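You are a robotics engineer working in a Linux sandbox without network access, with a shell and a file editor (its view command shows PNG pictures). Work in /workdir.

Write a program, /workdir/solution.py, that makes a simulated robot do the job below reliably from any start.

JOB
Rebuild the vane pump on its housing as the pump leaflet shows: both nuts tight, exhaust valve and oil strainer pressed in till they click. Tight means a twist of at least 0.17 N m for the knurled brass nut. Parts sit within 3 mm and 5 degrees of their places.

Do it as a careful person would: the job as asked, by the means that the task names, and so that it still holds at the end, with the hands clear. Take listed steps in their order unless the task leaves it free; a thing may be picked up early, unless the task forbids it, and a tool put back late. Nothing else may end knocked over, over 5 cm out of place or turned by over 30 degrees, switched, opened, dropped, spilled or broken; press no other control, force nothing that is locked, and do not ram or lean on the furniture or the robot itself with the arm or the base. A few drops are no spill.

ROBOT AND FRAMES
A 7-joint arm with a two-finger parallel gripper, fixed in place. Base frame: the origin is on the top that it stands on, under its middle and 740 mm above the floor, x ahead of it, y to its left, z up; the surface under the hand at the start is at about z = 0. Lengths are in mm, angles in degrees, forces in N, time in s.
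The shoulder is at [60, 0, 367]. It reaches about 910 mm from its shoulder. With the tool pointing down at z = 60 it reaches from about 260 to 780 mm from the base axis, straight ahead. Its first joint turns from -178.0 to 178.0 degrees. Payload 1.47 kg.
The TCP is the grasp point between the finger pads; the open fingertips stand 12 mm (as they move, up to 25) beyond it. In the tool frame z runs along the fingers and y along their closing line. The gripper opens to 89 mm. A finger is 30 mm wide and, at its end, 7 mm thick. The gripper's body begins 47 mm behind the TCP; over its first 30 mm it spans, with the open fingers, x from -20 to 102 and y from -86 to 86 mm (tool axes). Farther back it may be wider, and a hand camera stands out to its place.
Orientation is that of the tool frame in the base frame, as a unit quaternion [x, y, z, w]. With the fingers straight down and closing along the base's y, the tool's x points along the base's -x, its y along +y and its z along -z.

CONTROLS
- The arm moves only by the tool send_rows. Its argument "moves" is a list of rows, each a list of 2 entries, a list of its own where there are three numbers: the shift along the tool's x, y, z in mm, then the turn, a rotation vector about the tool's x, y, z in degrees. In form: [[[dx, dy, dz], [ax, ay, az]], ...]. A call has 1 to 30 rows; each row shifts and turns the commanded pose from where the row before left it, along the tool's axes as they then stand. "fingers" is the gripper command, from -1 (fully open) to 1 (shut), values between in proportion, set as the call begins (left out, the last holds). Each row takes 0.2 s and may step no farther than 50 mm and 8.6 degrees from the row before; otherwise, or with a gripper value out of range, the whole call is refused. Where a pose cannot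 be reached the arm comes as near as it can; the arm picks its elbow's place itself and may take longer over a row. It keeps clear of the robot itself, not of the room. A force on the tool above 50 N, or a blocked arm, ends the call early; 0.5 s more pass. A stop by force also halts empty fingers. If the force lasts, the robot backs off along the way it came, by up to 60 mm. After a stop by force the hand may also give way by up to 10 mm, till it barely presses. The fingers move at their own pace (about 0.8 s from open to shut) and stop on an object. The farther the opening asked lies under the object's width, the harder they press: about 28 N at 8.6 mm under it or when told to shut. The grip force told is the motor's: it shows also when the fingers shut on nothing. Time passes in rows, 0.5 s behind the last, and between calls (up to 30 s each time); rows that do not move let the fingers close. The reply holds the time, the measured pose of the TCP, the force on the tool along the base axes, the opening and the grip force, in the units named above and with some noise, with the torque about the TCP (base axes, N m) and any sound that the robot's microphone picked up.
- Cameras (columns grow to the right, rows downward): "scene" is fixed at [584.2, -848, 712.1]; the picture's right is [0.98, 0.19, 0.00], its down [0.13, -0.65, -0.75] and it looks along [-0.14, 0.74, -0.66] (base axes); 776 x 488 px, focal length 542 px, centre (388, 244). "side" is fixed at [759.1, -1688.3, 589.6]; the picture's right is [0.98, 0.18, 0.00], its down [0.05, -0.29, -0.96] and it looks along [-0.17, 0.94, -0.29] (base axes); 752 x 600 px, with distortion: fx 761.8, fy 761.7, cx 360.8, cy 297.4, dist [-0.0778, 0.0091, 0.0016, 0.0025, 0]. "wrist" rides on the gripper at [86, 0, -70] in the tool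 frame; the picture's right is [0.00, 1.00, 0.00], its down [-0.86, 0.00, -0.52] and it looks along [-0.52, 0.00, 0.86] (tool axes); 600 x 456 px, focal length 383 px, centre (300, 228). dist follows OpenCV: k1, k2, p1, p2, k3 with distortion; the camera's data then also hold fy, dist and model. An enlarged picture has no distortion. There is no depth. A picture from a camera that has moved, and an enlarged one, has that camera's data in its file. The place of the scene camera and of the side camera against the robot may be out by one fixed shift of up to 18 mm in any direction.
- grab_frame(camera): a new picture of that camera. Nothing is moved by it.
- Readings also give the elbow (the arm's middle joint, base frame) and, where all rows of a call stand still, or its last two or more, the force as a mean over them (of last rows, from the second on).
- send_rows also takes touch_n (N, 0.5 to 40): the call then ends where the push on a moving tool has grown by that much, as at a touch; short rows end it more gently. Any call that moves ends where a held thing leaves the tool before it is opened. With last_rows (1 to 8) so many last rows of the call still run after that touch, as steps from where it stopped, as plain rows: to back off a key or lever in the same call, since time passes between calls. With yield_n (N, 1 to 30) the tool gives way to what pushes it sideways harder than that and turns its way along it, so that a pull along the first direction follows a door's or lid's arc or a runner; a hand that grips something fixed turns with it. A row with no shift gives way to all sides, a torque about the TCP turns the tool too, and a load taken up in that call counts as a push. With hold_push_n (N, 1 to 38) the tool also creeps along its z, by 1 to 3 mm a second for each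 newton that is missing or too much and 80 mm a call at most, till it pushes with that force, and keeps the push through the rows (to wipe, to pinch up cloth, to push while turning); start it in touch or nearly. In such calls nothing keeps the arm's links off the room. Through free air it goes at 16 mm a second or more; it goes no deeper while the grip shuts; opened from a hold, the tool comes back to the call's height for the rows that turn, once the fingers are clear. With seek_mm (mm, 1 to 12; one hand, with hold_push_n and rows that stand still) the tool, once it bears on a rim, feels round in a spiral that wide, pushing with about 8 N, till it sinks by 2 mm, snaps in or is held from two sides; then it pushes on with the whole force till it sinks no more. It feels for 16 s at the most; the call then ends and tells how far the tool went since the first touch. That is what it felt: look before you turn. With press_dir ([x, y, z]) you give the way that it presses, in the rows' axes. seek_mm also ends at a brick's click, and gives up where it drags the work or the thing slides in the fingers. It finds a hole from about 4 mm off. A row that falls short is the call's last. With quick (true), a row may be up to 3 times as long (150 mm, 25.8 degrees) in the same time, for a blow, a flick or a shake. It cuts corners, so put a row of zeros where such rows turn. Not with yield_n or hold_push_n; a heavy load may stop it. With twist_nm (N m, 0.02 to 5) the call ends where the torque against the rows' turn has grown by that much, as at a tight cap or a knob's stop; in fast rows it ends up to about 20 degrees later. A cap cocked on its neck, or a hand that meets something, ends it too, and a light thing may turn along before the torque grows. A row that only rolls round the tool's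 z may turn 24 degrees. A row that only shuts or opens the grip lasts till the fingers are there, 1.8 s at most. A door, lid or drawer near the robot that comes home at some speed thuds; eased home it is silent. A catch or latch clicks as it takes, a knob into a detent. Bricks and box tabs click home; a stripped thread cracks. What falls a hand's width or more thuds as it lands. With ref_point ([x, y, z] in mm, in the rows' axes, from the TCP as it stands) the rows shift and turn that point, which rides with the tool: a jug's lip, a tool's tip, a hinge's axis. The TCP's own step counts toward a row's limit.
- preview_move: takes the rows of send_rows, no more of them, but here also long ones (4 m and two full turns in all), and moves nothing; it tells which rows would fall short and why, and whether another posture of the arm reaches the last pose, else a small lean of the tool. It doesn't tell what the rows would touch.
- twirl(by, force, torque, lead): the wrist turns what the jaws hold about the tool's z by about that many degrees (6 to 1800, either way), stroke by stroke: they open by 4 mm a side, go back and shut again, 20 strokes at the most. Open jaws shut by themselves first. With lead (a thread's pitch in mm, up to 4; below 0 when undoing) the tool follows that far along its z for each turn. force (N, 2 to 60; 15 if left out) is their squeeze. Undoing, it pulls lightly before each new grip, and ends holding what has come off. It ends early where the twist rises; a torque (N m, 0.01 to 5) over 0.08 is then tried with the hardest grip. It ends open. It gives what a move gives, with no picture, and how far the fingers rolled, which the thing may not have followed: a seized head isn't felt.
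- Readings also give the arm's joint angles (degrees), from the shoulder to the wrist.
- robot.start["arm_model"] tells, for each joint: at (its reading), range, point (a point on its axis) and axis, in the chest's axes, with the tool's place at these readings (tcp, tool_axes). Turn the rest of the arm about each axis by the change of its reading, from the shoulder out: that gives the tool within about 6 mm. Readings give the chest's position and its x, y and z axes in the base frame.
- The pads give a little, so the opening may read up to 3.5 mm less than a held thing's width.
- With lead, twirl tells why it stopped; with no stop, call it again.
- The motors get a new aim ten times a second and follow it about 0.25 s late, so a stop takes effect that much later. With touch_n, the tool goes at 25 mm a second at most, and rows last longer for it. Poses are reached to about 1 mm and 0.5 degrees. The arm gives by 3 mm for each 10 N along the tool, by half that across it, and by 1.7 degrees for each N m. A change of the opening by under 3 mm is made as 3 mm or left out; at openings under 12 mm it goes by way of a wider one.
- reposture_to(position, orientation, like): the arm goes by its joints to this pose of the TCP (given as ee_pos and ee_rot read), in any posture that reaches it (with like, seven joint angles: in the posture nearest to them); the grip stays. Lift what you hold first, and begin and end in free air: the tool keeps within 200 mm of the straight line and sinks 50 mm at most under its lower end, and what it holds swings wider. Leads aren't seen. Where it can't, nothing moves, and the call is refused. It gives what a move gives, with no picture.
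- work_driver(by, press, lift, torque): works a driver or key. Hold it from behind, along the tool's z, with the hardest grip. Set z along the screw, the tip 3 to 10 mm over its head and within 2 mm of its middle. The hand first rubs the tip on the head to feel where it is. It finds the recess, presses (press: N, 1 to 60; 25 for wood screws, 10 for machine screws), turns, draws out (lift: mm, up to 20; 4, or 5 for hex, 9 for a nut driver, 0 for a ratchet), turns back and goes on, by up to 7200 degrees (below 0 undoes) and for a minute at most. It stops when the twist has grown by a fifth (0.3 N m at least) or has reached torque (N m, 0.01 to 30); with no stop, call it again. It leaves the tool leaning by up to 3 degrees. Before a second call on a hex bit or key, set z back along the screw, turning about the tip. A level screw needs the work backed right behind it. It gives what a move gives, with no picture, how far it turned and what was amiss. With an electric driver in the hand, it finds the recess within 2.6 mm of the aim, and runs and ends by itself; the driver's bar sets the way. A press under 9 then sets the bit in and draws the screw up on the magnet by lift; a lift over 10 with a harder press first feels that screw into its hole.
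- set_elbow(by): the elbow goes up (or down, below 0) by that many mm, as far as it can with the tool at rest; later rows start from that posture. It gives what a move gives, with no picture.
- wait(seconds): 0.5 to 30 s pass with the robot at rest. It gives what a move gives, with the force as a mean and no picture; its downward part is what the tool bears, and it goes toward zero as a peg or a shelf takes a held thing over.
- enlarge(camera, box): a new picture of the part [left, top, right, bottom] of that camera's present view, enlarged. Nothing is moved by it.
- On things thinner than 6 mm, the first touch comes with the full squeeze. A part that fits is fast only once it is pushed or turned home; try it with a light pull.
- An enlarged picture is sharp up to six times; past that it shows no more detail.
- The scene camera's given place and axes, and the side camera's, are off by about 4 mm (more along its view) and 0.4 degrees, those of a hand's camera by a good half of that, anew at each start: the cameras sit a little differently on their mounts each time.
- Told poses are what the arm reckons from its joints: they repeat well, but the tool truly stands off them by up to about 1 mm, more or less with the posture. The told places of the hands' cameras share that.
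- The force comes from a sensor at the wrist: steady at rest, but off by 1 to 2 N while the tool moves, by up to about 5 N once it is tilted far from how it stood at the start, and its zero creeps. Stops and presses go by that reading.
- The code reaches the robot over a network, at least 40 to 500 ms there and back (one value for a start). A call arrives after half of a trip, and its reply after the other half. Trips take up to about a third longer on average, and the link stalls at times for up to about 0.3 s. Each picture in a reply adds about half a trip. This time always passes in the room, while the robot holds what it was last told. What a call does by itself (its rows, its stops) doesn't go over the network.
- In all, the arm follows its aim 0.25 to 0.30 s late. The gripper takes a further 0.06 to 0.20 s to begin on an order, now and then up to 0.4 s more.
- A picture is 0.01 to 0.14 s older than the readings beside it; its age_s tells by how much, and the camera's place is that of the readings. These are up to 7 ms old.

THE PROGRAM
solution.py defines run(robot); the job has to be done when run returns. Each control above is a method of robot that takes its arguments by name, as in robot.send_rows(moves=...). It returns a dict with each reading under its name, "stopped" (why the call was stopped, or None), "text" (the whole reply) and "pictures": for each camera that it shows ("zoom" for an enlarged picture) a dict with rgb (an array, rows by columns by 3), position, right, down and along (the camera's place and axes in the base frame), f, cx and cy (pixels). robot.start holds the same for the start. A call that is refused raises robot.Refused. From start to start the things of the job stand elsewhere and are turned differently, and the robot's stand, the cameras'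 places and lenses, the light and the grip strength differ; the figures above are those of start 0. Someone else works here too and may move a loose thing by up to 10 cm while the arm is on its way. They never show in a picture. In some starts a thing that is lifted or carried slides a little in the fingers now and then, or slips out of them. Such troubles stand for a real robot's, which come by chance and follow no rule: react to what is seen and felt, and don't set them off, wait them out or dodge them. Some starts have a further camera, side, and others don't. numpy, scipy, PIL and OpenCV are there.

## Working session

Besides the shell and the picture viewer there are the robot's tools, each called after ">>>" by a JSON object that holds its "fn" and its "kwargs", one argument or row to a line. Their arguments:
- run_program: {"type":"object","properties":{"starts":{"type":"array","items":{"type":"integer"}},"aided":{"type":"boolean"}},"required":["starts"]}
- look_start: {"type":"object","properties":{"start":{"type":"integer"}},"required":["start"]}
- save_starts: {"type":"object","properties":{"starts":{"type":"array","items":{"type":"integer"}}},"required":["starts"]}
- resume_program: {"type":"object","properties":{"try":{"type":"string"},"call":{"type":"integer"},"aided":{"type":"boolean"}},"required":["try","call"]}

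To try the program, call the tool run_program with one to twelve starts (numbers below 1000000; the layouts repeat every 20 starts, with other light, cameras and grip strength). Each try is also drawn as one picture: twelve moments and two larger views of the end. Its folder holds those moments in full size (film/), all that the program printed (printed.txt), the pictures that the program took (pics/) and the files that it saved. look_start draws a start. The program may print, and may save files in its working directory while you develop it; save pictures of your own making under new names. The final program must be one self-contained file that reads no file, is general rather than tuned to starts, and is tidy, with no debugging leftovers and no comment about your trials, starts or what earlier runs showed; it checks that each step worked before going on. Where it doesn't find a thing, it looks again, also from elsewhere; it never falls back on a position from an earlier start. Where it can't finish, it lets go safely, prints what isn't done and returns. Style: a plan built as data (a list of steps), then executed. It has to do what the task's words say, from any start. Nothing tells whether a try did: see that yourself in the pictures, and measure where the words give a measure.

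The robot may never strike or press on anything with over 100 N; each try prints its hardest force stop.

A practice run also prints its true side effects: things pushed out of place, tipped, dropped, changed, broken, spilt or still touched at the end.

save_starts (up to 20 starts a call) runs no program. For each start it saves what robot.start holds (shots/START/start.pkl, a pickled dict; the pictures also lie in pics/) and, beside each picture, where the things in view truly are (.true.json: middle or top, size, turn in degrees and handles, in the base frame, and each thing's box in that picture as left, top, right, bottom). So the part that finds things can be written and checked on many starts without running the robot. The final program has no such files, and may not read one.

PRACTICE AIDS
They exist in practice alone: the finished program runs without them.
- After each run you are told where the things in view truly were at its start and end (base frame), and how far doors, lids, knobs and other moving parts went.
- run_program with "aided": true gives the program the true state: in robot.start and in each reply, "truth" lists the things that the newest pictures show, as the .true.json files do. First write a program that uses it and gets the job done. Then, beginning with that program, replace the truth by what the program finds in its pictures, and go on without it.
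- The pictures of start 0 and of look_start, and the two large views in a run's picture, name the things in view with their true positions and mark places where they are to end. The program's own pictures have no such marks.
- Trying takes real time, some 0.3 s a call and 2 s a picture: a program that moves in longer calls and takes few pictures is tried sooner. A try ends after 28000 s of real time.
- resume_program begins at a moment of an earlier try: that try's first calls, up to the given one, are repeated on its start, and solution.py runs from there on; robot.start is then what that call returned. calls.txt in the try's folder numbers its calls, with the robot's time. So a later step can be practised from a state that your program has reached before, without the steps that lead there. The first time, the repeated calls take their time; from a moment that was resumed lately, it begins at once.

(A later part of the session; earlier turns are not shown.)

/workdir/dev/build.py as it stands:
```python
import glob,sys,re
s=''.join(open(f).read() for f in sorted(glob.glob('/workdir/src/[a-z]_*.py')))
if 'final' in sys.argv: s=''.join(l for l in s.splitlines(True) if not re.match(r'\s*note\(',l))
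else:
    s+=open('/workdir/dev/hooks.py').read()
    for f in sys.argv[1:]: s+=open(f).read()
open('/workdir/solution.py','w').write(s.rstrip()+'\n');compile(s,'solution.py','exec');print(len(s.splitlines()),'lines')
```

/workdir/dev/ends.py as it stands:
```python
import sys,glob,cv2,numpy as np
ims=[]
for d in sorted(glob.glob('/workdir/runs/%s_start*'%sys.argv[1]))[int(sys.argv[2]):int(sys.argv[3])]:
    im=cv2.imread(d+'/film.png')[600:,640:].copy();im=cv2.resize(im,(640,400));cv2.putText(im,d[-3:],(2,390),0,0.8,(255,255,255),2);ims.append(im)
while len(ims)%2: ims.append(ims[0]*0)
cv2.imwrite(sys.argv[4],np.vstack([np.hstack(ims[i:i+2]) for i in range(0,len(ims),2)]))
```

>>> {"fn": "run_program", "kwargs": {
  "starts": [119,118,130,131,132,133,134,135,136,137,138,139]
}}

```text
start 119: the program ran to its end; ended at 1432 s after 599 calls; force stops 0; side effects: none; picture: runs/037_start119/film.png
truly, at the start (base frame, mm): orange shaft seal middle [185.0, -415.0, 23.0], turned -90.0 degrees; tall slotted rotor middle [104.0, -253.0, 13.0], turned 170.0 degrees; tall stator ring middle [202.0, -18.0, 13.0], turned 93.0 degrees; tall brown vane middle [242.0, -400.0, 25.0], turned 0.0 degrees; tall brown vane middle [243.0, -440.0, 25.0], turned 0.0 degrees; short slotted rotor middle [341.0, 91.0, 8.0], turned 110.0 degrees; short stator ring middle [361.0, -74.0, 8.0], turned 34.0 degrees; short green vane middle [287.0, -170.0, 8.0], turned -26.0 degrees; short green vane middle [147.0, -313.0, 8.0], turned -42.0 degrees; flat middle plate middle [375.0, -608.0, 15.0], turned -83.0 degrees; black end cover middle [351.0, -417.0, 11.0], turned -76.0 degrees; small steel washer middle [185.0, -485.0, 21.0], turned -90.0 degrees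; small steel washer middle [185.0, -545.0, 21.0], turned -90.0 degrees; knurled brass nut middle [386.0, -304.0, 8.0], turned -177.0 degrees; knurled brass nut middle [171.0, -204.0, 8.0], turned -50.0 degrees; red exhaust valve middle [488.0, -488.0, 9.0], turned 73.0 degrees
truly, at the end (base frame, mm): orange shaft seal middle [250.0, -260.0, 31.0], turned -74.0 degrees; tall slotted rotor middle [250.0, -260.0, 47.0], turned 90.0 degrees; tall stator ring middle [254.0, -260.0, 47.0], turned -90.0 degrees; tall brown vane middle [251.0, -281.0, 47.0], turned -90.0 degrees; tall brown vane middle [250.0, -239.0, 47.0], turned -89.0 degrees; short slotted rotor middle [250.0, -260.0, 74.0], turned 88.0 degrees; short stator ring middle [254.0, -260.0, 74.0], turned -90.0 degrees; short green vane middle [250.0, -279.0, 74.0], turned 88.0 degrees; short green vane middle [251.0, -240.0, 74.0], turned -91.0 degrees; flat middle plate middle [254.0, -261.0, 63.0], turned -90.0 degrees; black end cover middle [254.0, -260.0, 93.0], turned -90.0 degrees; small steel washer middle [236.0, -310.0, 91.0], turned -87.0 degrees; small steel washer middle [236.0, -210.0, 91.0], turned -72.0 degrees; knurled brass nut middle [236.0, -310.0, 99.0], turned 148.0 degrees; knurled brass nut middle [236.0, -210.0, 99.0], turned -102.0 degrees; red exhaust valve middle [274.0, -239.0, 95.0], turned -163.0 degrees
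Trying again: the tall ring lies otherwise than it seemed.
Trying again: the short ring has left the fingers.
The pump is rebuilt.

start 118: the program ran to its end; ended at 1676 s after 738 calls; force stops 0; side effects: none; picture: runs/037_start118/film.png
truly, at the start (base frame, mm): orange shaft seal middle [429.0, -230.0, 23.0], turned -47.0 degrees; tall slotted rotor middle [194.0, -193.0, 13.0], turned 112.0 degrees; tall stator ring middle [233.0, -6.0, 13.0], turned 141.0 degrees; tall brown vane middle [462.0, -179.0, 25.0], turned 43.0 degrees; tall brown vane middle [489.0, -208.0, 25.0], turned 43.0 degrees; short slotted rotor middle [351.0, 268.0, 8.0], turned -83.0 degrees; short stator ring middle [313.0, 103.0, 8.0], turned -128.0 degrees; short green vane middle [361.0, -268.0, 8.0], turned -107.0 degrees; short green vane middle [255.0, -163.0, 8.0], turned 171.0 degrees; flat middle plate middle [715.0, -205.0, 15.0], turned -45.0 degrees; black end cover middle [541.0, -94.0, 11.0], turned -52.0 degrees; small steel washer middle [477.0, -281.0, 21.0], turned -47.0 degrees; small steel washer middle [518.0, -325.0, 21.0], turned -47.0 degrees; knurled brass nut middle [232.0, -130.0, 8.0], turned 54.0 degrees; knurled brass nut middle [406.0, 25.0, 8.0], turned -106.0 degrees; red exhaust valve middle [334.0, -211.0, 8.0], turned 111.0 degrees
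truly, at the end (base frame, mm): orange shaft seal middle [361.0, -77.0, 31.0], turned -40.0 degrees; tall slotted rotor middle [360.0, -77.0, 47.0], turned 135.0 degrees; tall stator ring middle [364.0, -75.0, 47.0], turned -45.0 degrees; tall brown vane middle [346.0, -63.0, 47.0], turned -45.0 degrees; tall brown vane middle [374.0, -92.0, 47.0], turned -45.0 degrees; short slotted rotor middle [360.0, -78.0, 74.0], turned 135.0 degrees; short stator ring middle [363.0, -75.0, 74.0], turned -45.0 degrees; short green vane middle [346.0, -64.0, 74.0], turned -46.0 degrees; short green vane middle [374.0, -92.0, 74.0], turned -45.0 degrees; flat middle plate middle [363.0, -75.0, 63.0], turned -45.0 degrees; black end cover middle [363.0, -75.0, 93.0], turned -45.0 degrees; small steel washer middle [386.0, -123.0, 91.0], turned -35.0 degrees; small steel washer middle [316.0, -52.0, 91.0], turned -32.0 degrees; knurled brass nut middle [386.0, -123.0, 99.0], turned 57.0 degrees; knurled brass nut middle [315.0, -52.0, 99.0], turned -168.0 degrees; red exhaust valve middle [363.0, -46.0, 95.0], turned 28.0 degrees
Trying again: the arm stopped short (stopped in row 7: the held thing left the tool; the commanded pose is now the measured one).
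Trying again: the tall ring is not where it was seen.
Trying again: the short rotor has left the fingers.
Trying again: the green vane has left the fingers.
Trying again: the arm stopped short (stopped in row 8: the held thing left the tool; the commanded pose is now the measured one).
Trying again: the arm stopped short (stopped in row 8: the held thing left the tool; the commanded pose is now the measured one).
Trying again: the exhaust valve has left the fingers.
The pump is rebuilt.

start 130: the program ran to its end; ended at 1276 s after 552 calls; force stops 1, the hardest at 50 N; side effects: none; picture: runs/037_start130/film.png
truly, at the start (base frame, mm): orange shaft seal middle [490.0, -222.0, 23.0], turned -46.0 degrees; tall slotted rotor middle [299.0, 16.0, 13.0], turned 12.0 degrees; tall stator ring middle [329.0, -252.0, 13.0], turned 9.0 degrees; tall brown vane middle [521.0, -171.0, 25.0], turned 44.0 degrees; tall brown vane middle [549.0, -200.0, 25.0], turned 44.0 degrees; short slotted rotor middle [287.0, 259.0, 8.0], turned 56.0 degrees; short stator ring middle [363.0, 126.0, 8.0], turned -40.0 degrees; short green vane middle [450.0, 81.0, 8.0], turned 34.0 degrees; short green vane middle [743.0, -342.0, 8.0], turned 135.0 degrees; flat middle plate middle [765.0, -259.0, 15.0], turned -29.0 degrees; black end cover middle [637.0, -116.0, 11.0], turned -44.0 degrees; small steel washer middle [538.0, -273.0, 21.0], turned -46.0 degrees; small steel washer middle [580.0, -316.0, 21.0], turned -46.0 degrees; knurled brass nut middle [525.0, -28.0, 8.0], turned 70.0 degrees; knurled brass nut middle [401.0, -166.0, 8.0], turned 51.0 degrees; red exhaust valve middle [470.0, -430.0, 8.0], turned -90.0 degrees
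truly, at the end (base frame, mm): orange shaft seal middle [432.0, -78.0, 31.0], turned -29.0 degrees; tall slotted rotor middle [432.0, -78.0, 47.0], turned -46.0 degrees; tall stator ring middle [434.0, -75.0, 47.0], turned -45.0 degrees; tall brown vane middle [417.0, -63.0, 47.0], turned -46.0 degrees; tall brown vane middle [445.0, -92.0, 47.0], turned -46.0 degrees; short slotted rotor middle [432.0, -77.0, 74.0], turned -45.0 degrees; short stator ring middle [435.0, -75.0, 74.0], turned -45.0 degrees; short green vane middle [446.0, -91.0, 74.0], turned -45.0 degrees; short green vane middle [418.0, -64.0, 74.0], turned -45.0 degrees; flat middle plate middle [434.0, -75.0, 63.0], turned -45.0 degrees; black end cover middle [434.0, -74.0, 93.0], turned -45.0 degrees; small steel washer middle [386.0, -53.0, 91.0], turned -44.0 degrees; small steel washer middle [457.0, -123.0, 91.0], turned -44.0 degrees; knurled brass nut middle [386.0, -52.0, 99.0], turned 36.0 degrees; knurled brass nut middle [457.0, -123.0, 99.0], turned -64.0 degrees; red exhaust valve middle [434.0, -45.0, 95.0], turned 99.0 degrees
The pump is rebuilt.

start 131: the program ran to its end; ended at 1228 s after 498 calls; force stops 0; side effects: none; picture: runs/037_start131/film.png
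truly, at the start (base frame, mm): orange shaft seal middle [556.0, 197.0, 23.0], turned 0.0 degrees; tall slotted rotor middle [179.0, 161.0, 13.0], turned 16.0 degrees; tall stator ring middle [338.0, 106.0, 13.0], turned -94.0 degrees; tall brown vane middle [541.0, 255.0, 25.0], turned 90.0 degrees; tall brown vane middle [581.0, 255.0, 25.0], turned 90.0 degrees; short slotted rotor middle [72.0, 299.0, 8.0], turned 180.0 degrees; short stator ring middle [336.0, 363.0, 8.0], turned 36.0 degrees; short green vane middle [473.0, 102.0, 8.0], turned -53.0 degrees; short green vane middle [664.0, 123.0, 8.0], turned -87.0 degrees; flat middle plate middle [712.0, 390.0, 15.0], turned 15.0 degrees; black end cover middle [558.0, 376.0, 11.0], turned -3.0 degrees; small steel washer middle [626.0, 197.0, 21.0], turned 0.0 degrees; small steel washer middle [686.0, 197.0, 21.0], turned 0.0 degrees; knurled brass nut middle [181.0, 264.0, 8.0], turned 58.0 degrees; knurled brass nut middle [460.0, 371.0, 8.0], turned 75.0 degrees; red exhaust valve middle [517.0, 104.0, 9.0], turned 133.0 degrees
truly, at the end (base frame, mm): orange shaft seal middle [411.0, 250.0, 31.0], turned 2.0 degrees; tall slotted rotor middle [410.0, 250.0, 47.0], turned 1.0 degrees; tall stator ring middle [410.0, 254.0, 47.0], turned 0.0 degrees; tall brown vane middle [431.0, 250.0, 47.0], turned -179.0 degrees; tall brown vane middle [390.0, 249.0, 47.0], turned 1.0 degrees; short slotted rotor middle [410.0, 250.0, 74.0], turned 180.0 degrees; short stator ring middle [410.0, 254.0, 74.0], turned 0.0 degrees; short green vane middle [390.0, 250.0, 74.0], turned 0.0 degrees; short green vane middle [430.0, 250.0, 74.0], turned 179.0 degrees; flat middle plate middle [410.0, 253.0, 63.0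], turned 0.0 degrees; black end cover middle [410.0, 253.0, 93.0], turned 0.0 degrees; small steel washer middle [360.0, 236.0, 91.0], turned 0.0 degrees; small steel washer middle [460.0, 236.0, 91.0], turned 2.0 degrees; knurled brass nut middle [360.0, 236.0, 99.0], turned -14.0 degrees; knurled brass nut middle [460.0, 236.0, 99.0], turned 40.0 degrees; red exhaust valve middle [389.0, 274.0, 95.0], turned 162.0 degrees
The pump is rebuilt.

start 132: the program ran to its end; ended at 1458 s after 617 calls; force stops 0; side effects: none; picture: runs/037_start132/film.png
truly, at the start (base frame, mm): orange shaft seal middle [596.0, 16.0, 23.0], turned -14.0 degrees; tall slotted rotor middle [167.0, 124.0, 13.0], turned -7.0 degrees; tall stator ring middle [276.0, -48.0, 13.0], turned 37.0 degrees; tall brown vane middle [596.0, 76.0, 25.0], turned 76.0 degrees; tall brown vane middle [634.0, 66.0, 25.0], turned 76.0 degrees; short slotted rotor middle [165.0, 210.0, 8.0], turned 19.0 degrees; short stator ring middle [57.0, 280.0, 8.0], turned -101.0 degrees; short green vane middle [375.0, -28.0, 8.0], turned 92.0 degrees; short green vane middle [398.0, 2.0, 8.0], turned -160.0 degrees; flat middle plate middle [724.0, 196.0, 15.0], turned -8.0 degrees; black end cover middle [556.0, 228.0, 11.0], turned 2.0 degrees; small steel washer middle [664.0, -1.0, 21.0], turned -14.0 degrees; small steel washer middle [723.0, -15.0, 21.0], turned -14.0 degrees; knurled brass nut middle [234.0, 181.0, 8.0], turned 171.0 degrees; knurled brass nut middle [302.0, 173.0, 8.0], turned -46.0 degrees; red exhaust valve middle [516.0, 50.0, 9.0], turned 140.0 degrees
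truly, at the end (base frame, mm): orange shaft seal middle [410.0, 100.0, 31.0], turned -33.0 degrees; tall slotted rotor middle [411.0, 100.0, 47.0], turned 1.0 degrees; tall stator ring middle [410.0, 104.0, 47.0], turned 0.0 degrees; tall brown vane middle [389.0, 99.0, 47.0], turned 0.0 degrees; tall brown vane middle [430.0, 100.0, 47.0], turned 0.0 degrees; short slotted rotor middle [410.0, 100.0, 74.0], turned -1.0 degrees; short stator ring middle [409.0, 104.0, 74.0], turned 0.0 degrees; short green vane middle [391.0, 100.0, 74.0], turned 179.0 degrees; short green vane middle [430.0, 99.0, 74.0], turned 180.0 degrees; flat middle plate middle [409.0, 104.0, 63.0], turned 0.0 degrees; black end cover middle [409.0, 104.0, 93.0], turned 0.0 degrees; small steel washer middle [360.0, 86.0, 91.0], turned -13.0 degrees; small steel washer middle [460.0, 86.0, 91.0], turned -14.0 degrees; knurled brass nut middle [360.0, 86.0, 99.0], turned 127.0 degrees; knurled brass nut middle [460.0, 86.0, 99.0], turned -57.0 degrees; red exhaust valve middle [388.0, 124.0, 95.0], turned -17.0 degrees
Trying again: there is no clear way for the arm.
The pump is rebuilt.

start 133: the program ran to its end; ended at 1423 s after 560 calls; force stops 0; side effects: none; picture: runs/037_start133/film.png
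truly, at the start (base frame, mm): orange shaft seal middle [415.0, -326.0, 23.0], turned -37.0 degrees; tall slotted rotor middle [263.0, 142.0, 13.0], turned -64.0 degrees; tall stator ring middle [237.0, -73.0, 13.0], turned 46.0 degrees; tall brown vane middle [437.0, -270.0, 25.0], turned 53.0 degrees; tall brown vane middle [469.0, -294.0, 25.0], turned 53.0 degrees; short slotted rotor middle [320.0, 243.0, 8.0], turned 20.0 degrees; short stator ring middle [404.0, 42.0, 8.0], turned -37.0 degrees; short green vane middle [489.0, -140.0, 8.0], turned 47.0 degrees; short green vane middle [719.0, -371.0, 8.0], turned -159.0 degrees; flat middle plate middle [695.0, -264.0, 15.0], turned -38.0 degrees; black end cover middle [598.0, -162.0, 11.0], turned -46.0 degrees; small steel washer middle [471.0, -367.0, 21.0], turned -37.0 degrees; small steel washer middle [519.0, -403.0, 21.0], turned -37.0 degrees; knurled brass nut middle [280.0, -168.0, 8.0], turned -154.0 degrees; knurled brass nut middle [316.0, -213.0, 8.0], turned -34.0 degrees; red exhaust valve middle [483.0, -66.0, 8.0], turned 117.0 degrees
truly, at the end (base frame, mm): orange shaft seal middle [396.0, -113.0, 31.0], turned -12.0 degrees; tall slotted rotor middle [396.0, -113.0, 47.0], turned -45.0 degrees; tall stator ring middle [399.0, -110.0, 47.0], turned -45.0 degrees; tall brown vane middle [381.0, -99.0, 47.0], turned -45.0 degrees; tall brown vane middle [411.0, -128.0, 47.0], turned -45.0 degrees; short slotted rotor middle [396.0, -113.0, 74.0], turned -45.0 degrees; short stator ring middle [399.0, -111.0, 74.0], turned -45.0 degrees; short green vane middle [410.0, -127.0, 74.0], turned 136.0 degrees; short green vane middle [382.0, -99.0, 74.0], turned -44.0 degrees; flat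 middle plate middle [398.0, -110.0, 63.0], turned -45.0 degrees; black end cover middle [399.0, -110.0, 93.0], turned -45.0 degrees; small steel washer middle [351.0, -88.0, 91.0], turned 2.0 degrees; small steel washer middle [421.0, -158.0, 91.0], turned -16.0 degrees; knurled brass nut middle [351.0, -88.0, 99.0], turned -162.0 degrees; knurled brass nut middle [421.0, -158.0, 99.0], turned -35.0 degrees; red exhaust valve middle [399.0, -81.0, 95.0], turned -80.0 degrees
The pump is rebuilt.

start 134: the program ran to its end; ended at 1670 s after 670 calls; force stops 0; side effects: none; picture: runs/037_start134/film.png
truly, at the start (base frame, mm): orange shaft seal middle [519.0, -208.0, 23.0], turned -49.0 degrees; tall slotted rotor middle [213.0, 82.0, 13.0], turned 5.0 degrees; tall stator ring middle [233.0, -73.0, 13.0], turned 63.0 degrees; tall brown vane middle [553.0, -159.0, 25.0], turned 41.0 degrees; tall brown vane middle [579.0, -189.0, 25.0], turned 41.0 degrees; short slotted rotor middle [358.0, 290.0, 8.0], turned 132.0 degrees; short stator ring middle [352.0, 113.0, 8.0], turned -36.0 degrees; short green vane middle [494.0, -317.0, 8.0], turned 118.0 degrees; short green vane middle [426.0, -258.0, 8.0], turned 115.0 degrees; flat middle plate middle [780.0, -223.0, 15.0], turned -52.0 degrees; black end cover middle [648.0, -111.0, 11.0], turned -38.0 degrees; small steel washer middle [564.0, -261.0, 21.0], turned -49.0 degrees; small steel washer middle [604.0, -306.0, 21.0], turned -49.0 degrees; knurled brass nut middle [511.0, 34.0, 8.0], turned -120.0 degrees; knurled brass nut middle [343.0, 2.0, 8.0], turned -58.0 degrees; red exhaust valve middle [741.0, -439.0, 9.0], turned 91.0 degrees
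truly, at the end (base frame, mm): orange shaft seal middle [432.0, -78.0, 31.0], turned -57.0 degrees; tall slotted rotor middle [431.0, -78.0, 47.0], turned -45.0 degrees; tall stator ring middle [435.0, -75.0, 47.0], turned -45.0 degrees; tall brown vane middle [417.0, -63.0, 47.0], turned -45.0 degrees; tall brown vane middle [446.0, -92.0, 47.0], turned -47.0 degrees; short slotted rotor middle [431.0, -78.0, 74.0], turned -44.0 degrees; short stator ring middle [435.0, -75.0, 74.0], turned -45.0 degrees; short green vane middle [446.0, -92.0, 74.0], turned 135.0 degrees; short green vane middle [417.0, -64.0, 74.0], turned 136.0 degrees; flat middle plate middle [434.0, -75.0, 63.0], turned -45.0 degrees; black end cover middle [434.0, -75.0, 93.0], turned -45.0 degrees; small steel washer middle [457.0, -123.0, 91.0], turned -35.0 degrees; small steel washer middle [387.0, -52.0, 91.0], turned -34.0 degrees; knurled brass nut middle [386.0, -52.0, 99.0], turned -151.0 degrees; knurled brass nut middle [457.0, -123.0, 99.0], turned -175.0 degrees; red exhaust valve middle [433.0, -46.0, 95.0], turned -98.0 degrees
Trying again: the tall rotor is not where it was seen.
Trying again: the fingers met something beside the tall rotor.
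Trying again: the fingers met something beside the tall rotor.
Trying again: the fingers met something beside the tall rotor.
Trying again: the fingers met something beside the tall rotor.
The pump is rebuilt.

start 135: the program ran to its end; ended at 1358 s after 560 calls; force stops 0; side effects: none; picture: runs/037_start135/film.png
truly, at the start (base frame, mm): orange shaft seal middle [509.0, -239.0, 23.0], turned -45.0 degrees; tall slotted rotor middle [299.0, -184.0, 13.0], turned -177.0 degrees; tall stator ring middle [227.0, -62.0, 13.0], turned -151.0 degrees; tall brown vane middle [540.0, -188.0, 25.0], turned 45.0 degrees; tall brown vane middle [568.0, -216.0, 25.0], turned 45.0 degrees; short slotted rotor middle [303.0, 273.0, 8.0], turned -32.0 degrees; short stator ring middle [363.0, 99.0, 8.0], turned 5.0 degrees; short green vane middle [723.0, -372.0, 8.0], turned -136.0 degrees; short green vane middle [530.0, 32.0, 8.0], turned -30.0 degrees; flat middle plate middle [782.0, -219.0, 15.0], turned -56.0 degrees; black end cover middle [602.0, -70.0, 11.0], turned 127.0 degrees; small steel washer middle [559.0, -289.0, 21.0], turned -45.0 degrees; small steel washer middle [601.0, -332.0, 21.0], turned -45.0 degrees; knurled brass nut middle [396.0, -235.0, 8.0], turned 108.0 degrees; knurled brass nut middle [470.0, 28.0, 8.0], turned 149.0 degrees; red exhaust valve middle [678.0, -175.0, 9.0], turned 177.0 degrees
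truly, at the end (base frame, mm): orange shaft seal middle [432.0, -78.0, 31.0], turned -50.0 degrees; tall slotted rotor middle [432.0, -78.0, 47.0], turned 135.0 degrees; tall stator ring middle [434.0, -76.0, 47.0], turned -45.0 degrees; tall brown vane middle [446.0, -92.0, 47.0], turned -44.0 degrees; tall brown vane middle [417.0, -63.0, 47.0], turned -44.0 degrees; short slotted rotor middle [431.0, -78.0, 74.0], turned -45.0 degrees; short stator ring middle [434.0, -75.0, 74.0], turned -45.0 degrees; short green vane middle [446.0, -92.0, 74.0], turned -46.0 degrees; short green vane middle [418.0, -64.0, 74.0], turned -45.0 degrees; flat middle plate middle [434.0, -75.0, 63.0], turned -45.0 degrees; black end cover middle [434.0, -75.0, 93.0], turned -45.0 degrees; small steel washer middle [386.0, -52.0, 91.0], turned -43.0 degrees; small steel washer middle [457.0, -123.0, 91.0], turned -42.0 degrees; knurled brass nut middle [457.0, -123.0, 99.0], turned 105.0 degrees; knurled brass nut middle [386.0, -52.0, 99.0], turned 76.0 degrees; red exhaust valve middle [434.0, -46.0, 95.0], turned 26.0 degrees
The pump is rebuilt.

start 136: the program ran to its end; ended at 1325 s after 507 calls; force stops 0; side effects: none; picture: runs/037_start136/film.png
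truly, at the start (base frame, mm): orange shaft seal middle [509.0, -233.0, 23.0], turned -44.0 degrees; tall slotted rotor middle [169.0, 107.0, 13.0], turned -124.0 degrees; tall stator ring middle [240.0, 7.0, 13.0], turned 141.0 degrees; tall brown vane middle [539.0, -181.0, 25.0], turned 46.0 degrees; tall brown vane middle [568.0, -209.0, 25.0], turned 46.0 degrees; short slotted rotor middle [346.0, 335.0, 8.0], turned 12.0 degrees; short stator ring middle [319.0, 122.0, 8.0], turned 128.0 degrees; short green vane middle [551.0, -43.0, 8.0], turned -47.0 degrees; short green vane middle [493.0, -327.0, 8.0], turned -75.0 degrees; flat middle plate middle [772.0, -225.0, 15.0], turned -49.0 degrees; black end cover middle [634.0, -115.0, 11.0], turned -37.0 degrees; small steel washer middle [560.0, -282.0, 21.0], turned -44.0 degrees; small steel washer middle [603.0, -323.0, 21.0], turned -44.0 degrees; knurled brass nut middle [350.0, 7.0, 8.0], turned 137.0 degrees; knurled brass nut middle [563.0, 6.0, 8.0], turned -147.0 degrees; red exhaust valve middle [304.0, -170.0, 9.0], turned -148.0 degrees
truly, at the end (base frame, mm): orange shaft seal middle [432.0, -78.0, 31.0], turned -36.0 degrees; tall slotted rotor middle [432.0, -78.0, 47.0], turned -45.0 degrees; tall stator ring middle [435.0, -76.0, 47.0], turned -45.0 degrees; tall brown vane middle [417.0, -63.0, 47.0], turned -44.0 degrees; tall brown vane middle [447.0, -93.0, 47.0], turned -45.0 degrees; short slotted rotor middle [431.0, -78.0, 74.0], turned -45.0 degrees; short stator ring middle [434.0, -75.0, 74.0], turned -45.0 degrees; short green vane middle [417.0, -64.0, 74.0], turned -45.0 degrees; short green vane middle [445.0, -93.0, 74.0], turned -45.0 degrees; flat middle plate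 middle [435.0, -75.0, 63.0], turned -45.0 degrees; black end cover middle [434.0, -75.0, 93.0], turned -45.0 degrees; small steel washer middle [387.0, -52.0, 91.0], turned -42.0 degrees; small steel washer middle [457.0, -123.0, 91.0], turned -44.0 degrees; knurled brass nut middle [386.0, -52.0, 99.0], turned 17.0 degrees; knurled brass nut middle [457.0, -123.0, 99.0], turned -70.0 degrees; red exhaust valve middle [433.0, -46.0, 95.0], turned 65.0 degrees
Trying again: the seal does not go flush.
Trying again: the seal does not go flush.
The pump is rebuilt.

start 137: the program ran to its end; ended at 1471 s after 624 calls; force stops 0; side effects: none; picture: runs/037_start137/film.png
truly, at the start (base frame, mm): orange shaft seal middle [188.0, -555.0, 23.0], turned -90.0 degrees; tall slotted rotor middle [115.0, -402.0, 13.0], turned 39.0 degrees; tall stator ring middle [243.0, -266.0, 13.0], turned 4.0 degrees; tall brown vane middle [246.0, -540.0, 25.0], turned 0.0 degrees; tall brown vane middle [246.0, -580.0, 25.0], turned 0.0 degrees; short slotted rotor middle [375.0, -210.0, 8.0], turned 14.0 degrees; short stator ring middle [270.0, -134.0, 8.0], turned -107.0 degrees; short green vane middle [284.0, -453.0, 16.0], turned 60.0 degrees; short green vane middle [237.0, -498.0, 3.0], turned 10.0 degrees; flat middle plate middle [373.0, -723.0, 15.0], turned -85.0 degrees; black end cover middle [348.0, -581.0, 11.0], turned -89.0 degrees; small steel washer middle [188.0, -625.0, 21.0], turned -90.0 degrees; small steel washer middle [187.0, -685.0, 21.0], turned -90.0 degrees; knurled brass nut middle [112.0, -504.0, 8.0], turned -101.0 degrees; knurled brass nut middle [400.0, -375.0, 8.0], turned -115.0 degrees; red exhaust valve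 middle [392.0, -472.0, 9.0], turned -103.0 degrees
truly, at the end (base frame, mm): orange shaft seal middle [250.0, -410.0, 31.0], turned -74.0 degrees; tall slotted rotor middle [250.0, -409.0, 47.0], turned 90.0 degrees; tall stator ring middle [254.0, -409.0, 47.0], turned -90.0 degrees; tall brown vane middle [250.0, -388.0, 47.0], turned -91.0 degrees; tall brown vane middle [250.0, -430.0, 47.0], turned -92.0 degrees; short slotted rotor middle [250.0, -410.0, 74.0], turned -90.0 degrees; short stator ring middle [254.0, -410.0, 74.0], turned -90.0 degrees; short green vane middle [250.0, -390.0, 74.0], turned 90.0 degrees; short green vane middle [250.0, -429.0, 74.0], turned -90.0 degrees; flat middle plate middle [254.0, -410.0, 63.0], turned -90.0 degrees; black end cover middle [253.0, -410.0, 93.0], turned -90.0 degrees; small steel washer middle [237.0, -460.0, 91.0], turned -106.0 degrees; small steel washer middle [236.0, -360.0, 91.0], turned -75.0 degrees; knurled brass nut middle [236.0, -460.0, 99.0], turned -98.0 degrees; knurled brass nut middle [236.0, -360.0, 99.0], turned -129.0 degrees; red exhaust valve middle [274.0, -389.0, 95.0], turned 54.0 degrees
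Trying again: the end cover has left the fingers.
The pump is rebuilt.

start 138: the program ran to its end; ended at 1625 s after 595 calls; force stops 0; side effects: none; picture: runs/037_start138/film.png
truly, at the start (base frame, mm): orange shaft seal middle [429.0, -230.0, 23.0], turned -47.0 degrees; tall slotted rotor middle [194.0, -193.0, 13.0], turned 112.0 degrees; tall stator ring middle [233.0, -6.0, 13.0], turned 141.0 degrees; tall brown vane middle [462.0, -179.0, 25.0], turned 43.0 degrees; tall brown vane middle [489.0, -208.0, 25.0], turned 43.0 degrees; short slotted rotor middle [351.0, 268.0, 8.0], turned -83.0 degrees; short stator ring middle [313.0, 103.0, 8.0], turned -128.0 degrees; short green vane middle [361.0, -268.0, 8.0], turned -107.0 degrees; short green vane middle [255.0, -163.0, 8.0], turned 171.0 degrees; flat middle plate middle [715.0, -205.0, 15.0], turned -45.0 degrees; black end cover middle [541.0, -94.0, 11.0], turned -52.0 degrees; small steel washer middle [477.0, -281.0, 21.0], turned -47.0 degrees; small steel washer middle [518.0, -325.0, 21.0], turned -47.0 degrees; knurled brass nut middle [232.0, -130.0, 8.0], turned 54.0 degrees; knurled brass nut middle [406.0, 25.0, 8.0], turned -106.0 degrees; red exhaust valve middle [334.0, -211.0, 8.0], turned 111.0 degrees
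truly, at the end (base frame, mm): orange shaft seal middle [361.0, -78.0, 31.0], turned -30.0 degrees; tall slotted rotor middle [360.0, -77.0, 47.0], turned 135.0 degrees; tall stator ring middle [363.0, -75.0, 47.0], turned -45.0 degrees; tall brown vane middle [346.0, -63.0, 47.0], turned -45.0 degrees; tall brown vane middle [375.0, -92.0, 47.0], turned -45.0 degrees; short slotted rotor middle [360.0, -78.0, 74.0], turned 136.0 degrees; short stator ring middle [363.0, -75.0, 74.0], turned -45.0 degrees; short green vane middle [375.0, -91.0, 74.0], turned -44.0 degrees; short green vane middle [346.0, -64.0, 74.0], turned 135.0 degrees; flat middle plate middle [364.0, -75.0, 63.0], turned -45.0 degrees; black end cover middle [363.0, -75.0, 93.0], turned -45.0 degrees; small steel washer middle [315.0, -52.0, 91.0], turned -42.0 degrees; small steel washer middle [387.0, -123.0, 91.0], turned -44.0 degrees; knurled brass nut middle [315.0, -52.0, 99.0], turned 43.0 degrees; knurled brass nut middle [386.0, -123.0, 99.0], turned -169.0 degrees; red exhaust valve middle [363.0, -46.0, 95.0], turned -99.0 degrees
Trying again: the arm stopped short (stopped in row 6: the held thing left the tool; the commanded pose is now the measured one).
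Trying again: the arm stopped short (stopped in row 8: the held thing left the tool; the commanded pose is now the measured one).
The pump is rebuilt.

start 139: the program ran to its end; ended at 1484 s after 613 calls; force stops 0; side effects: none; picture: runs/037_start139/film.png
truly, at the start (base frame, mm): orange shaft seal middle [185.0, -415.0, 23.0], turned -90.0 degrees; tall slotted rotor middle [104.0, -253.0, 13.0], turned 170.0 degrees; tall stator ring middle [202.0, -18.0, 13.0], turned 93.0 degrees; tall brown vane middle [242.0, -400.0, 25.0], turned 0.0 degrees; tall brown vane middle [243.0, -440.0, 25.0], turned 0.0 degrees; short slotted rotor middle [341.0, 91.0, 8.0], turned 110.0 degrees; short stator ring middle [361.0, -74.0, 8.0], turned 34.0 degrees; short green vane middle [287.0, -170.0, 8.0], turned -26.0 degrees; short green vane middle [147.0, -313.0, 8.0], turned -42.0 degrees; flat middle plate middle [375.0, -608.0, 15.0], turned -83.0 degrees; black end cover middle [351.0, -417.0, 11.0], turned -76.0 degrees; small steel washer middle [185.0, -485.0, 21.0], turned -90.0 degrees; small steel washer middle [185.0, -545.0, 21.0], turned -90.0 degrees; knurled brass nut middle [386.0, -304.0, 8.0], turned -177.0 degrees; knurled brass nut middle [171.0, -204.0, 8.0], turned -50.0 degrees; red exhaust valve middle [488.0, -488.0, 9.0], turned 73.0 degrees
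truly, at the end (base frame, mm): orange shaft seal middle [250.0, -260.0, 31.0], turned -87.0 degrees; tall slotted rotor middle [250.0, -260.0, 47.0], turned 90.0 degrees; tall stator ring middle [254.0, -260.0, 47.0], turned -90.0 degrees; tall brown vane middle [250.0, -281.0, 47.0], turned -91.0 degrees; tall brown vane middle [250.0, -239.0, 47.0], turned -90.0 degrees; short slotted rotor middle [250.0, -260.0, 74.0], turned 89.0 degrees; short stator ring middle [254.0, -260.0, 74.0], turned -90.0 degrees; short green vane middle [251.0, -240.0, 74.0], turned -90.0 degrees; flat middle plate middle [254.0, -260.0, 63.0], turned -90.0 degrees; black end cover middle [254.0, -260.0, 93.0], turned -90.0 degrees; small steel washer middle [236.0, -310.0, 91.0], turned -82.0 degrees; small steel washer middle [236.0, -210.0, 91.0], turned -72.0 degrees; knurled brass nut middle [236.0, -210.0, 99.0], turned 157.0 degrees; knurled brass nut middle [236.0, -310.0, 99.0], turned 145.0 degrees; red exhaust valve middle [274.0, -239.0, 95.0], turned -29.0 degrees; white oil strainer middle [275.0, -281.0, 99.0], turned -47.0 degrees
Trying again: the exhaust valve does not click.
The pump is rebuilt.
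```

```bash
cd /workdir; python3 dev/ends.py 037 0 6 v/e1.png; python3 dev/ends.py 037 6 12 v/e2.png; grep -n -i "50 N\|above" runs/037_start130/calls.txt | cut -c1-300 | head; head -3 runs/037_start130/calls.txt | cut -c1-300
```

```text
1 0.1 s grab_frame
2 4.2 s preview_move
3 6.7 s send_rows
```

View /workdir/v/e1.png

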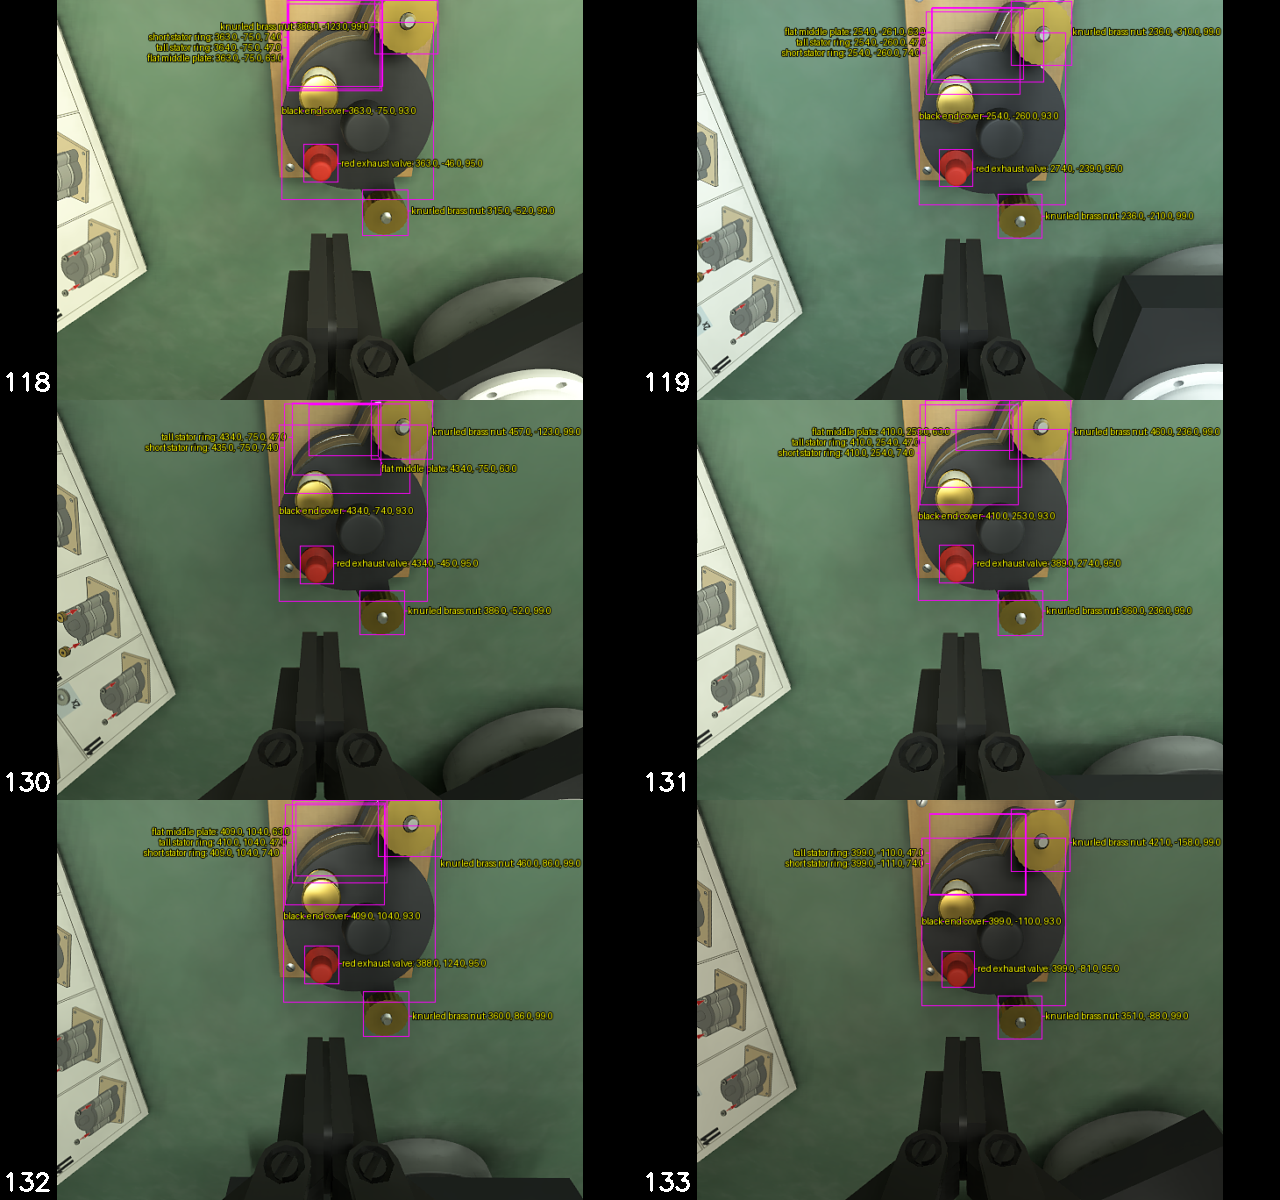

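View /workdir/v/e2.png

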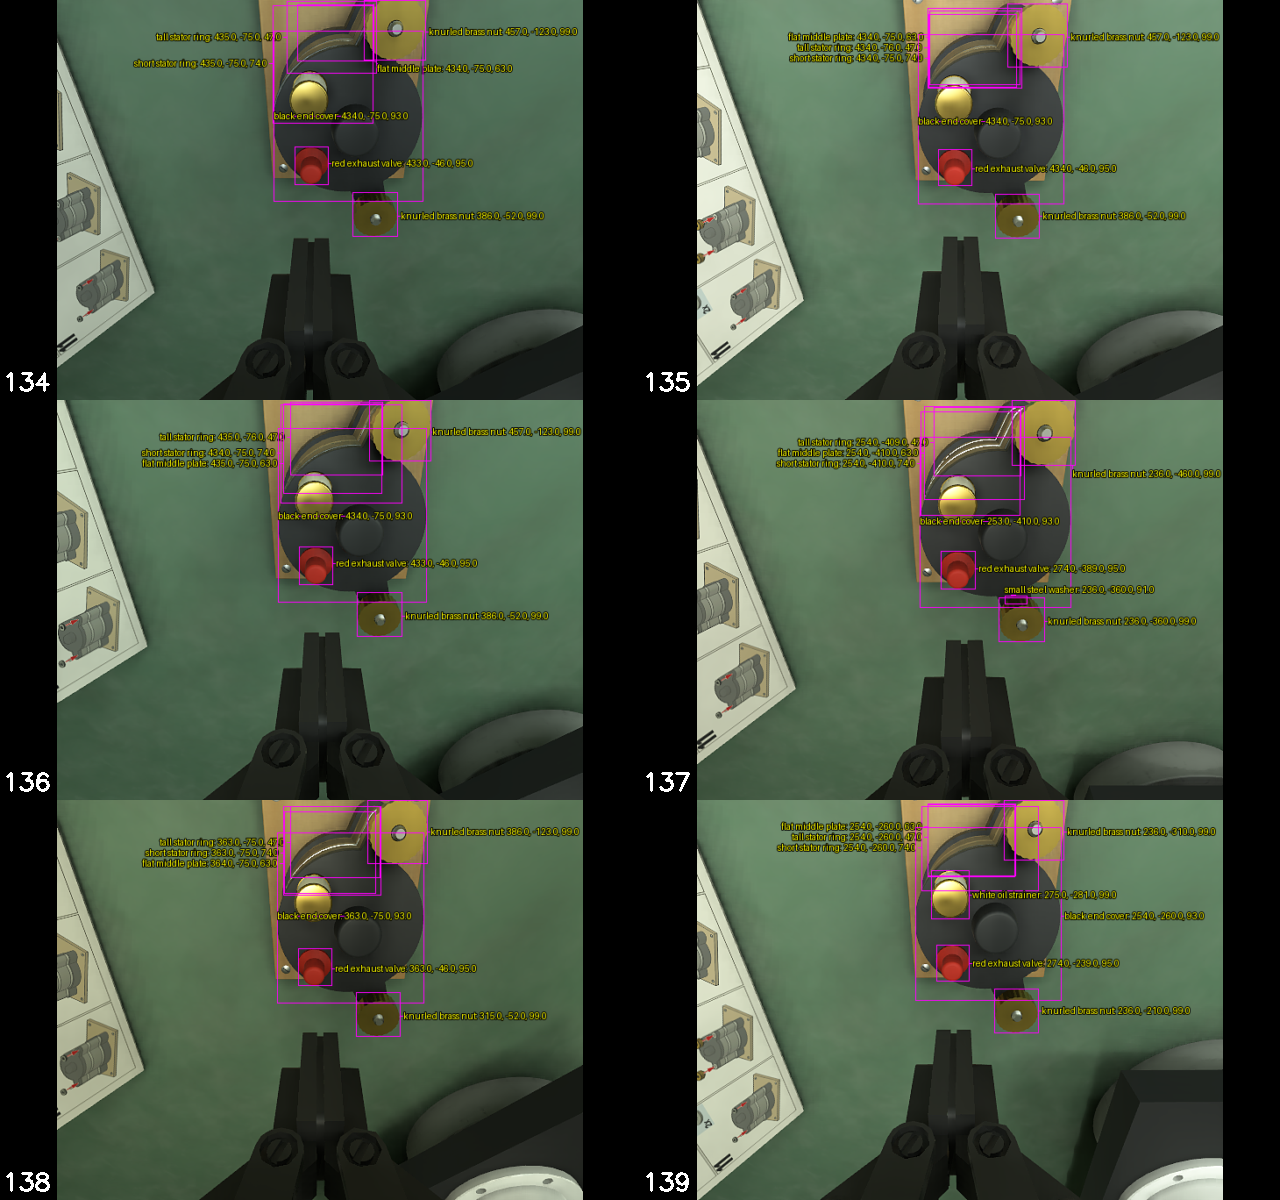

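```bash
cd /workdir; cat dev/tpic.py | head -30; cat dev/resume.sh; grep -c . runs/037_start139/calls.txt; grep twirl runs/037_start139/calls.txt | head -1; python3 dev/tpic.py 037_start139 640 800; cp v/m.png v/m1.png; python3 dev/tpic.py 037_start134 150 400
```

```text
import glob,cv2,numpy as np,sys
d='/workdir/runs/%s/'%sys.argv[1]
t=[l.split()[:2] for l in open(d+'calls.txt') if 'enlarge' in l]
fs=sorted(glob.glob(d+'pics/*_zoom.png'),key=lambda f:int(f.split('/')[-1].split('_')[0]))
ims=[]
for (n,a),f in zip(t,fs):
    if float(sys.argv[2])<float(a)<float(sys.argv[3]):
        im=cv2.resize(cv2.imread(f),(256,195),interpolation=cv2.INTER_AREA);cv2.putText(im,n+' '+a,(2,16),0,0.5,(0,255,255),1);ims.append(im)
print(len(ims))
while len(ims)%5: ims.append(ims[0]*0)
cv2.imwrite('/workdir/v/m.png',np.vstack([np.hstack(ims[i:i+5]) for i in range(0,len(ims),5)]))
#!/bin/bash
# dev/resume.sh RUN CALL : builds a solution.py that goes on from the state saved at that call
cat > /tmp/resume.py <<E
_S['resume']=1
def _run(robot):
    d='/workdir/runs/$1/';st=_pickle.load(open(d+'states.pkl','rb'))[$2];now=robot.start
    robot.start=_pickle.load(open(d+'start.pkl','rb'));_pickle.dump(robot.start,open('start.pkl','wb'));_S['n']=$2
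    plan=make_plan();f=Fitter(robot,[s.kind for s in plan]);K={s.kind.name:s.kind for s in plan};b=f.bench
    f.arm.bias=st['bias'];f.arm.pictures=4;f.arm.take_in(robot.wait(seconds=.5))
    f.eyes.wrist.error,f.eyes.scene.error=st['error'],st['serror'];b.pump,b.tray,b.leaflet=st['pump'],st['tray'],st['leaflet'];f.finder.promise=np.float64(st['promise'])
    b.fence=Fence(np.eye(3),np.eye(4));vars(b.fence).update(st['fence']);b.posts=st['posts']
    import glob,json
    fs=dict(zip([m['call'] for m in _pickle.load(open(d+'views.pkl','rb'))],sorted(glob.glob(d+'pics/*_zoom.png'),key=lambda f:int(f.split('/')[-1].split('_')[0]))))
    def vw(c):
        p=json.load(open(fs[c][:-4]+'.json'));p['rgb']=cv2.imread(fs[c])[:,:,::-1].copy();return View(p,f.eyes.wrist)
    b.loose=[Part(K[n],x,q,vw(c),su) for n,x,q,c,su in st['loose']];b.fitted=[Part(K[n],x,q) for n,x,q in st['fitted']]
    f.finder.take_stock=lambda:None
    execute(f,plan[len(b.fitted):${3:-99}])
E
python3 /workdir/dev/build.py /tmp/resume.py
613
397 821.1 s twirl
11
24
```

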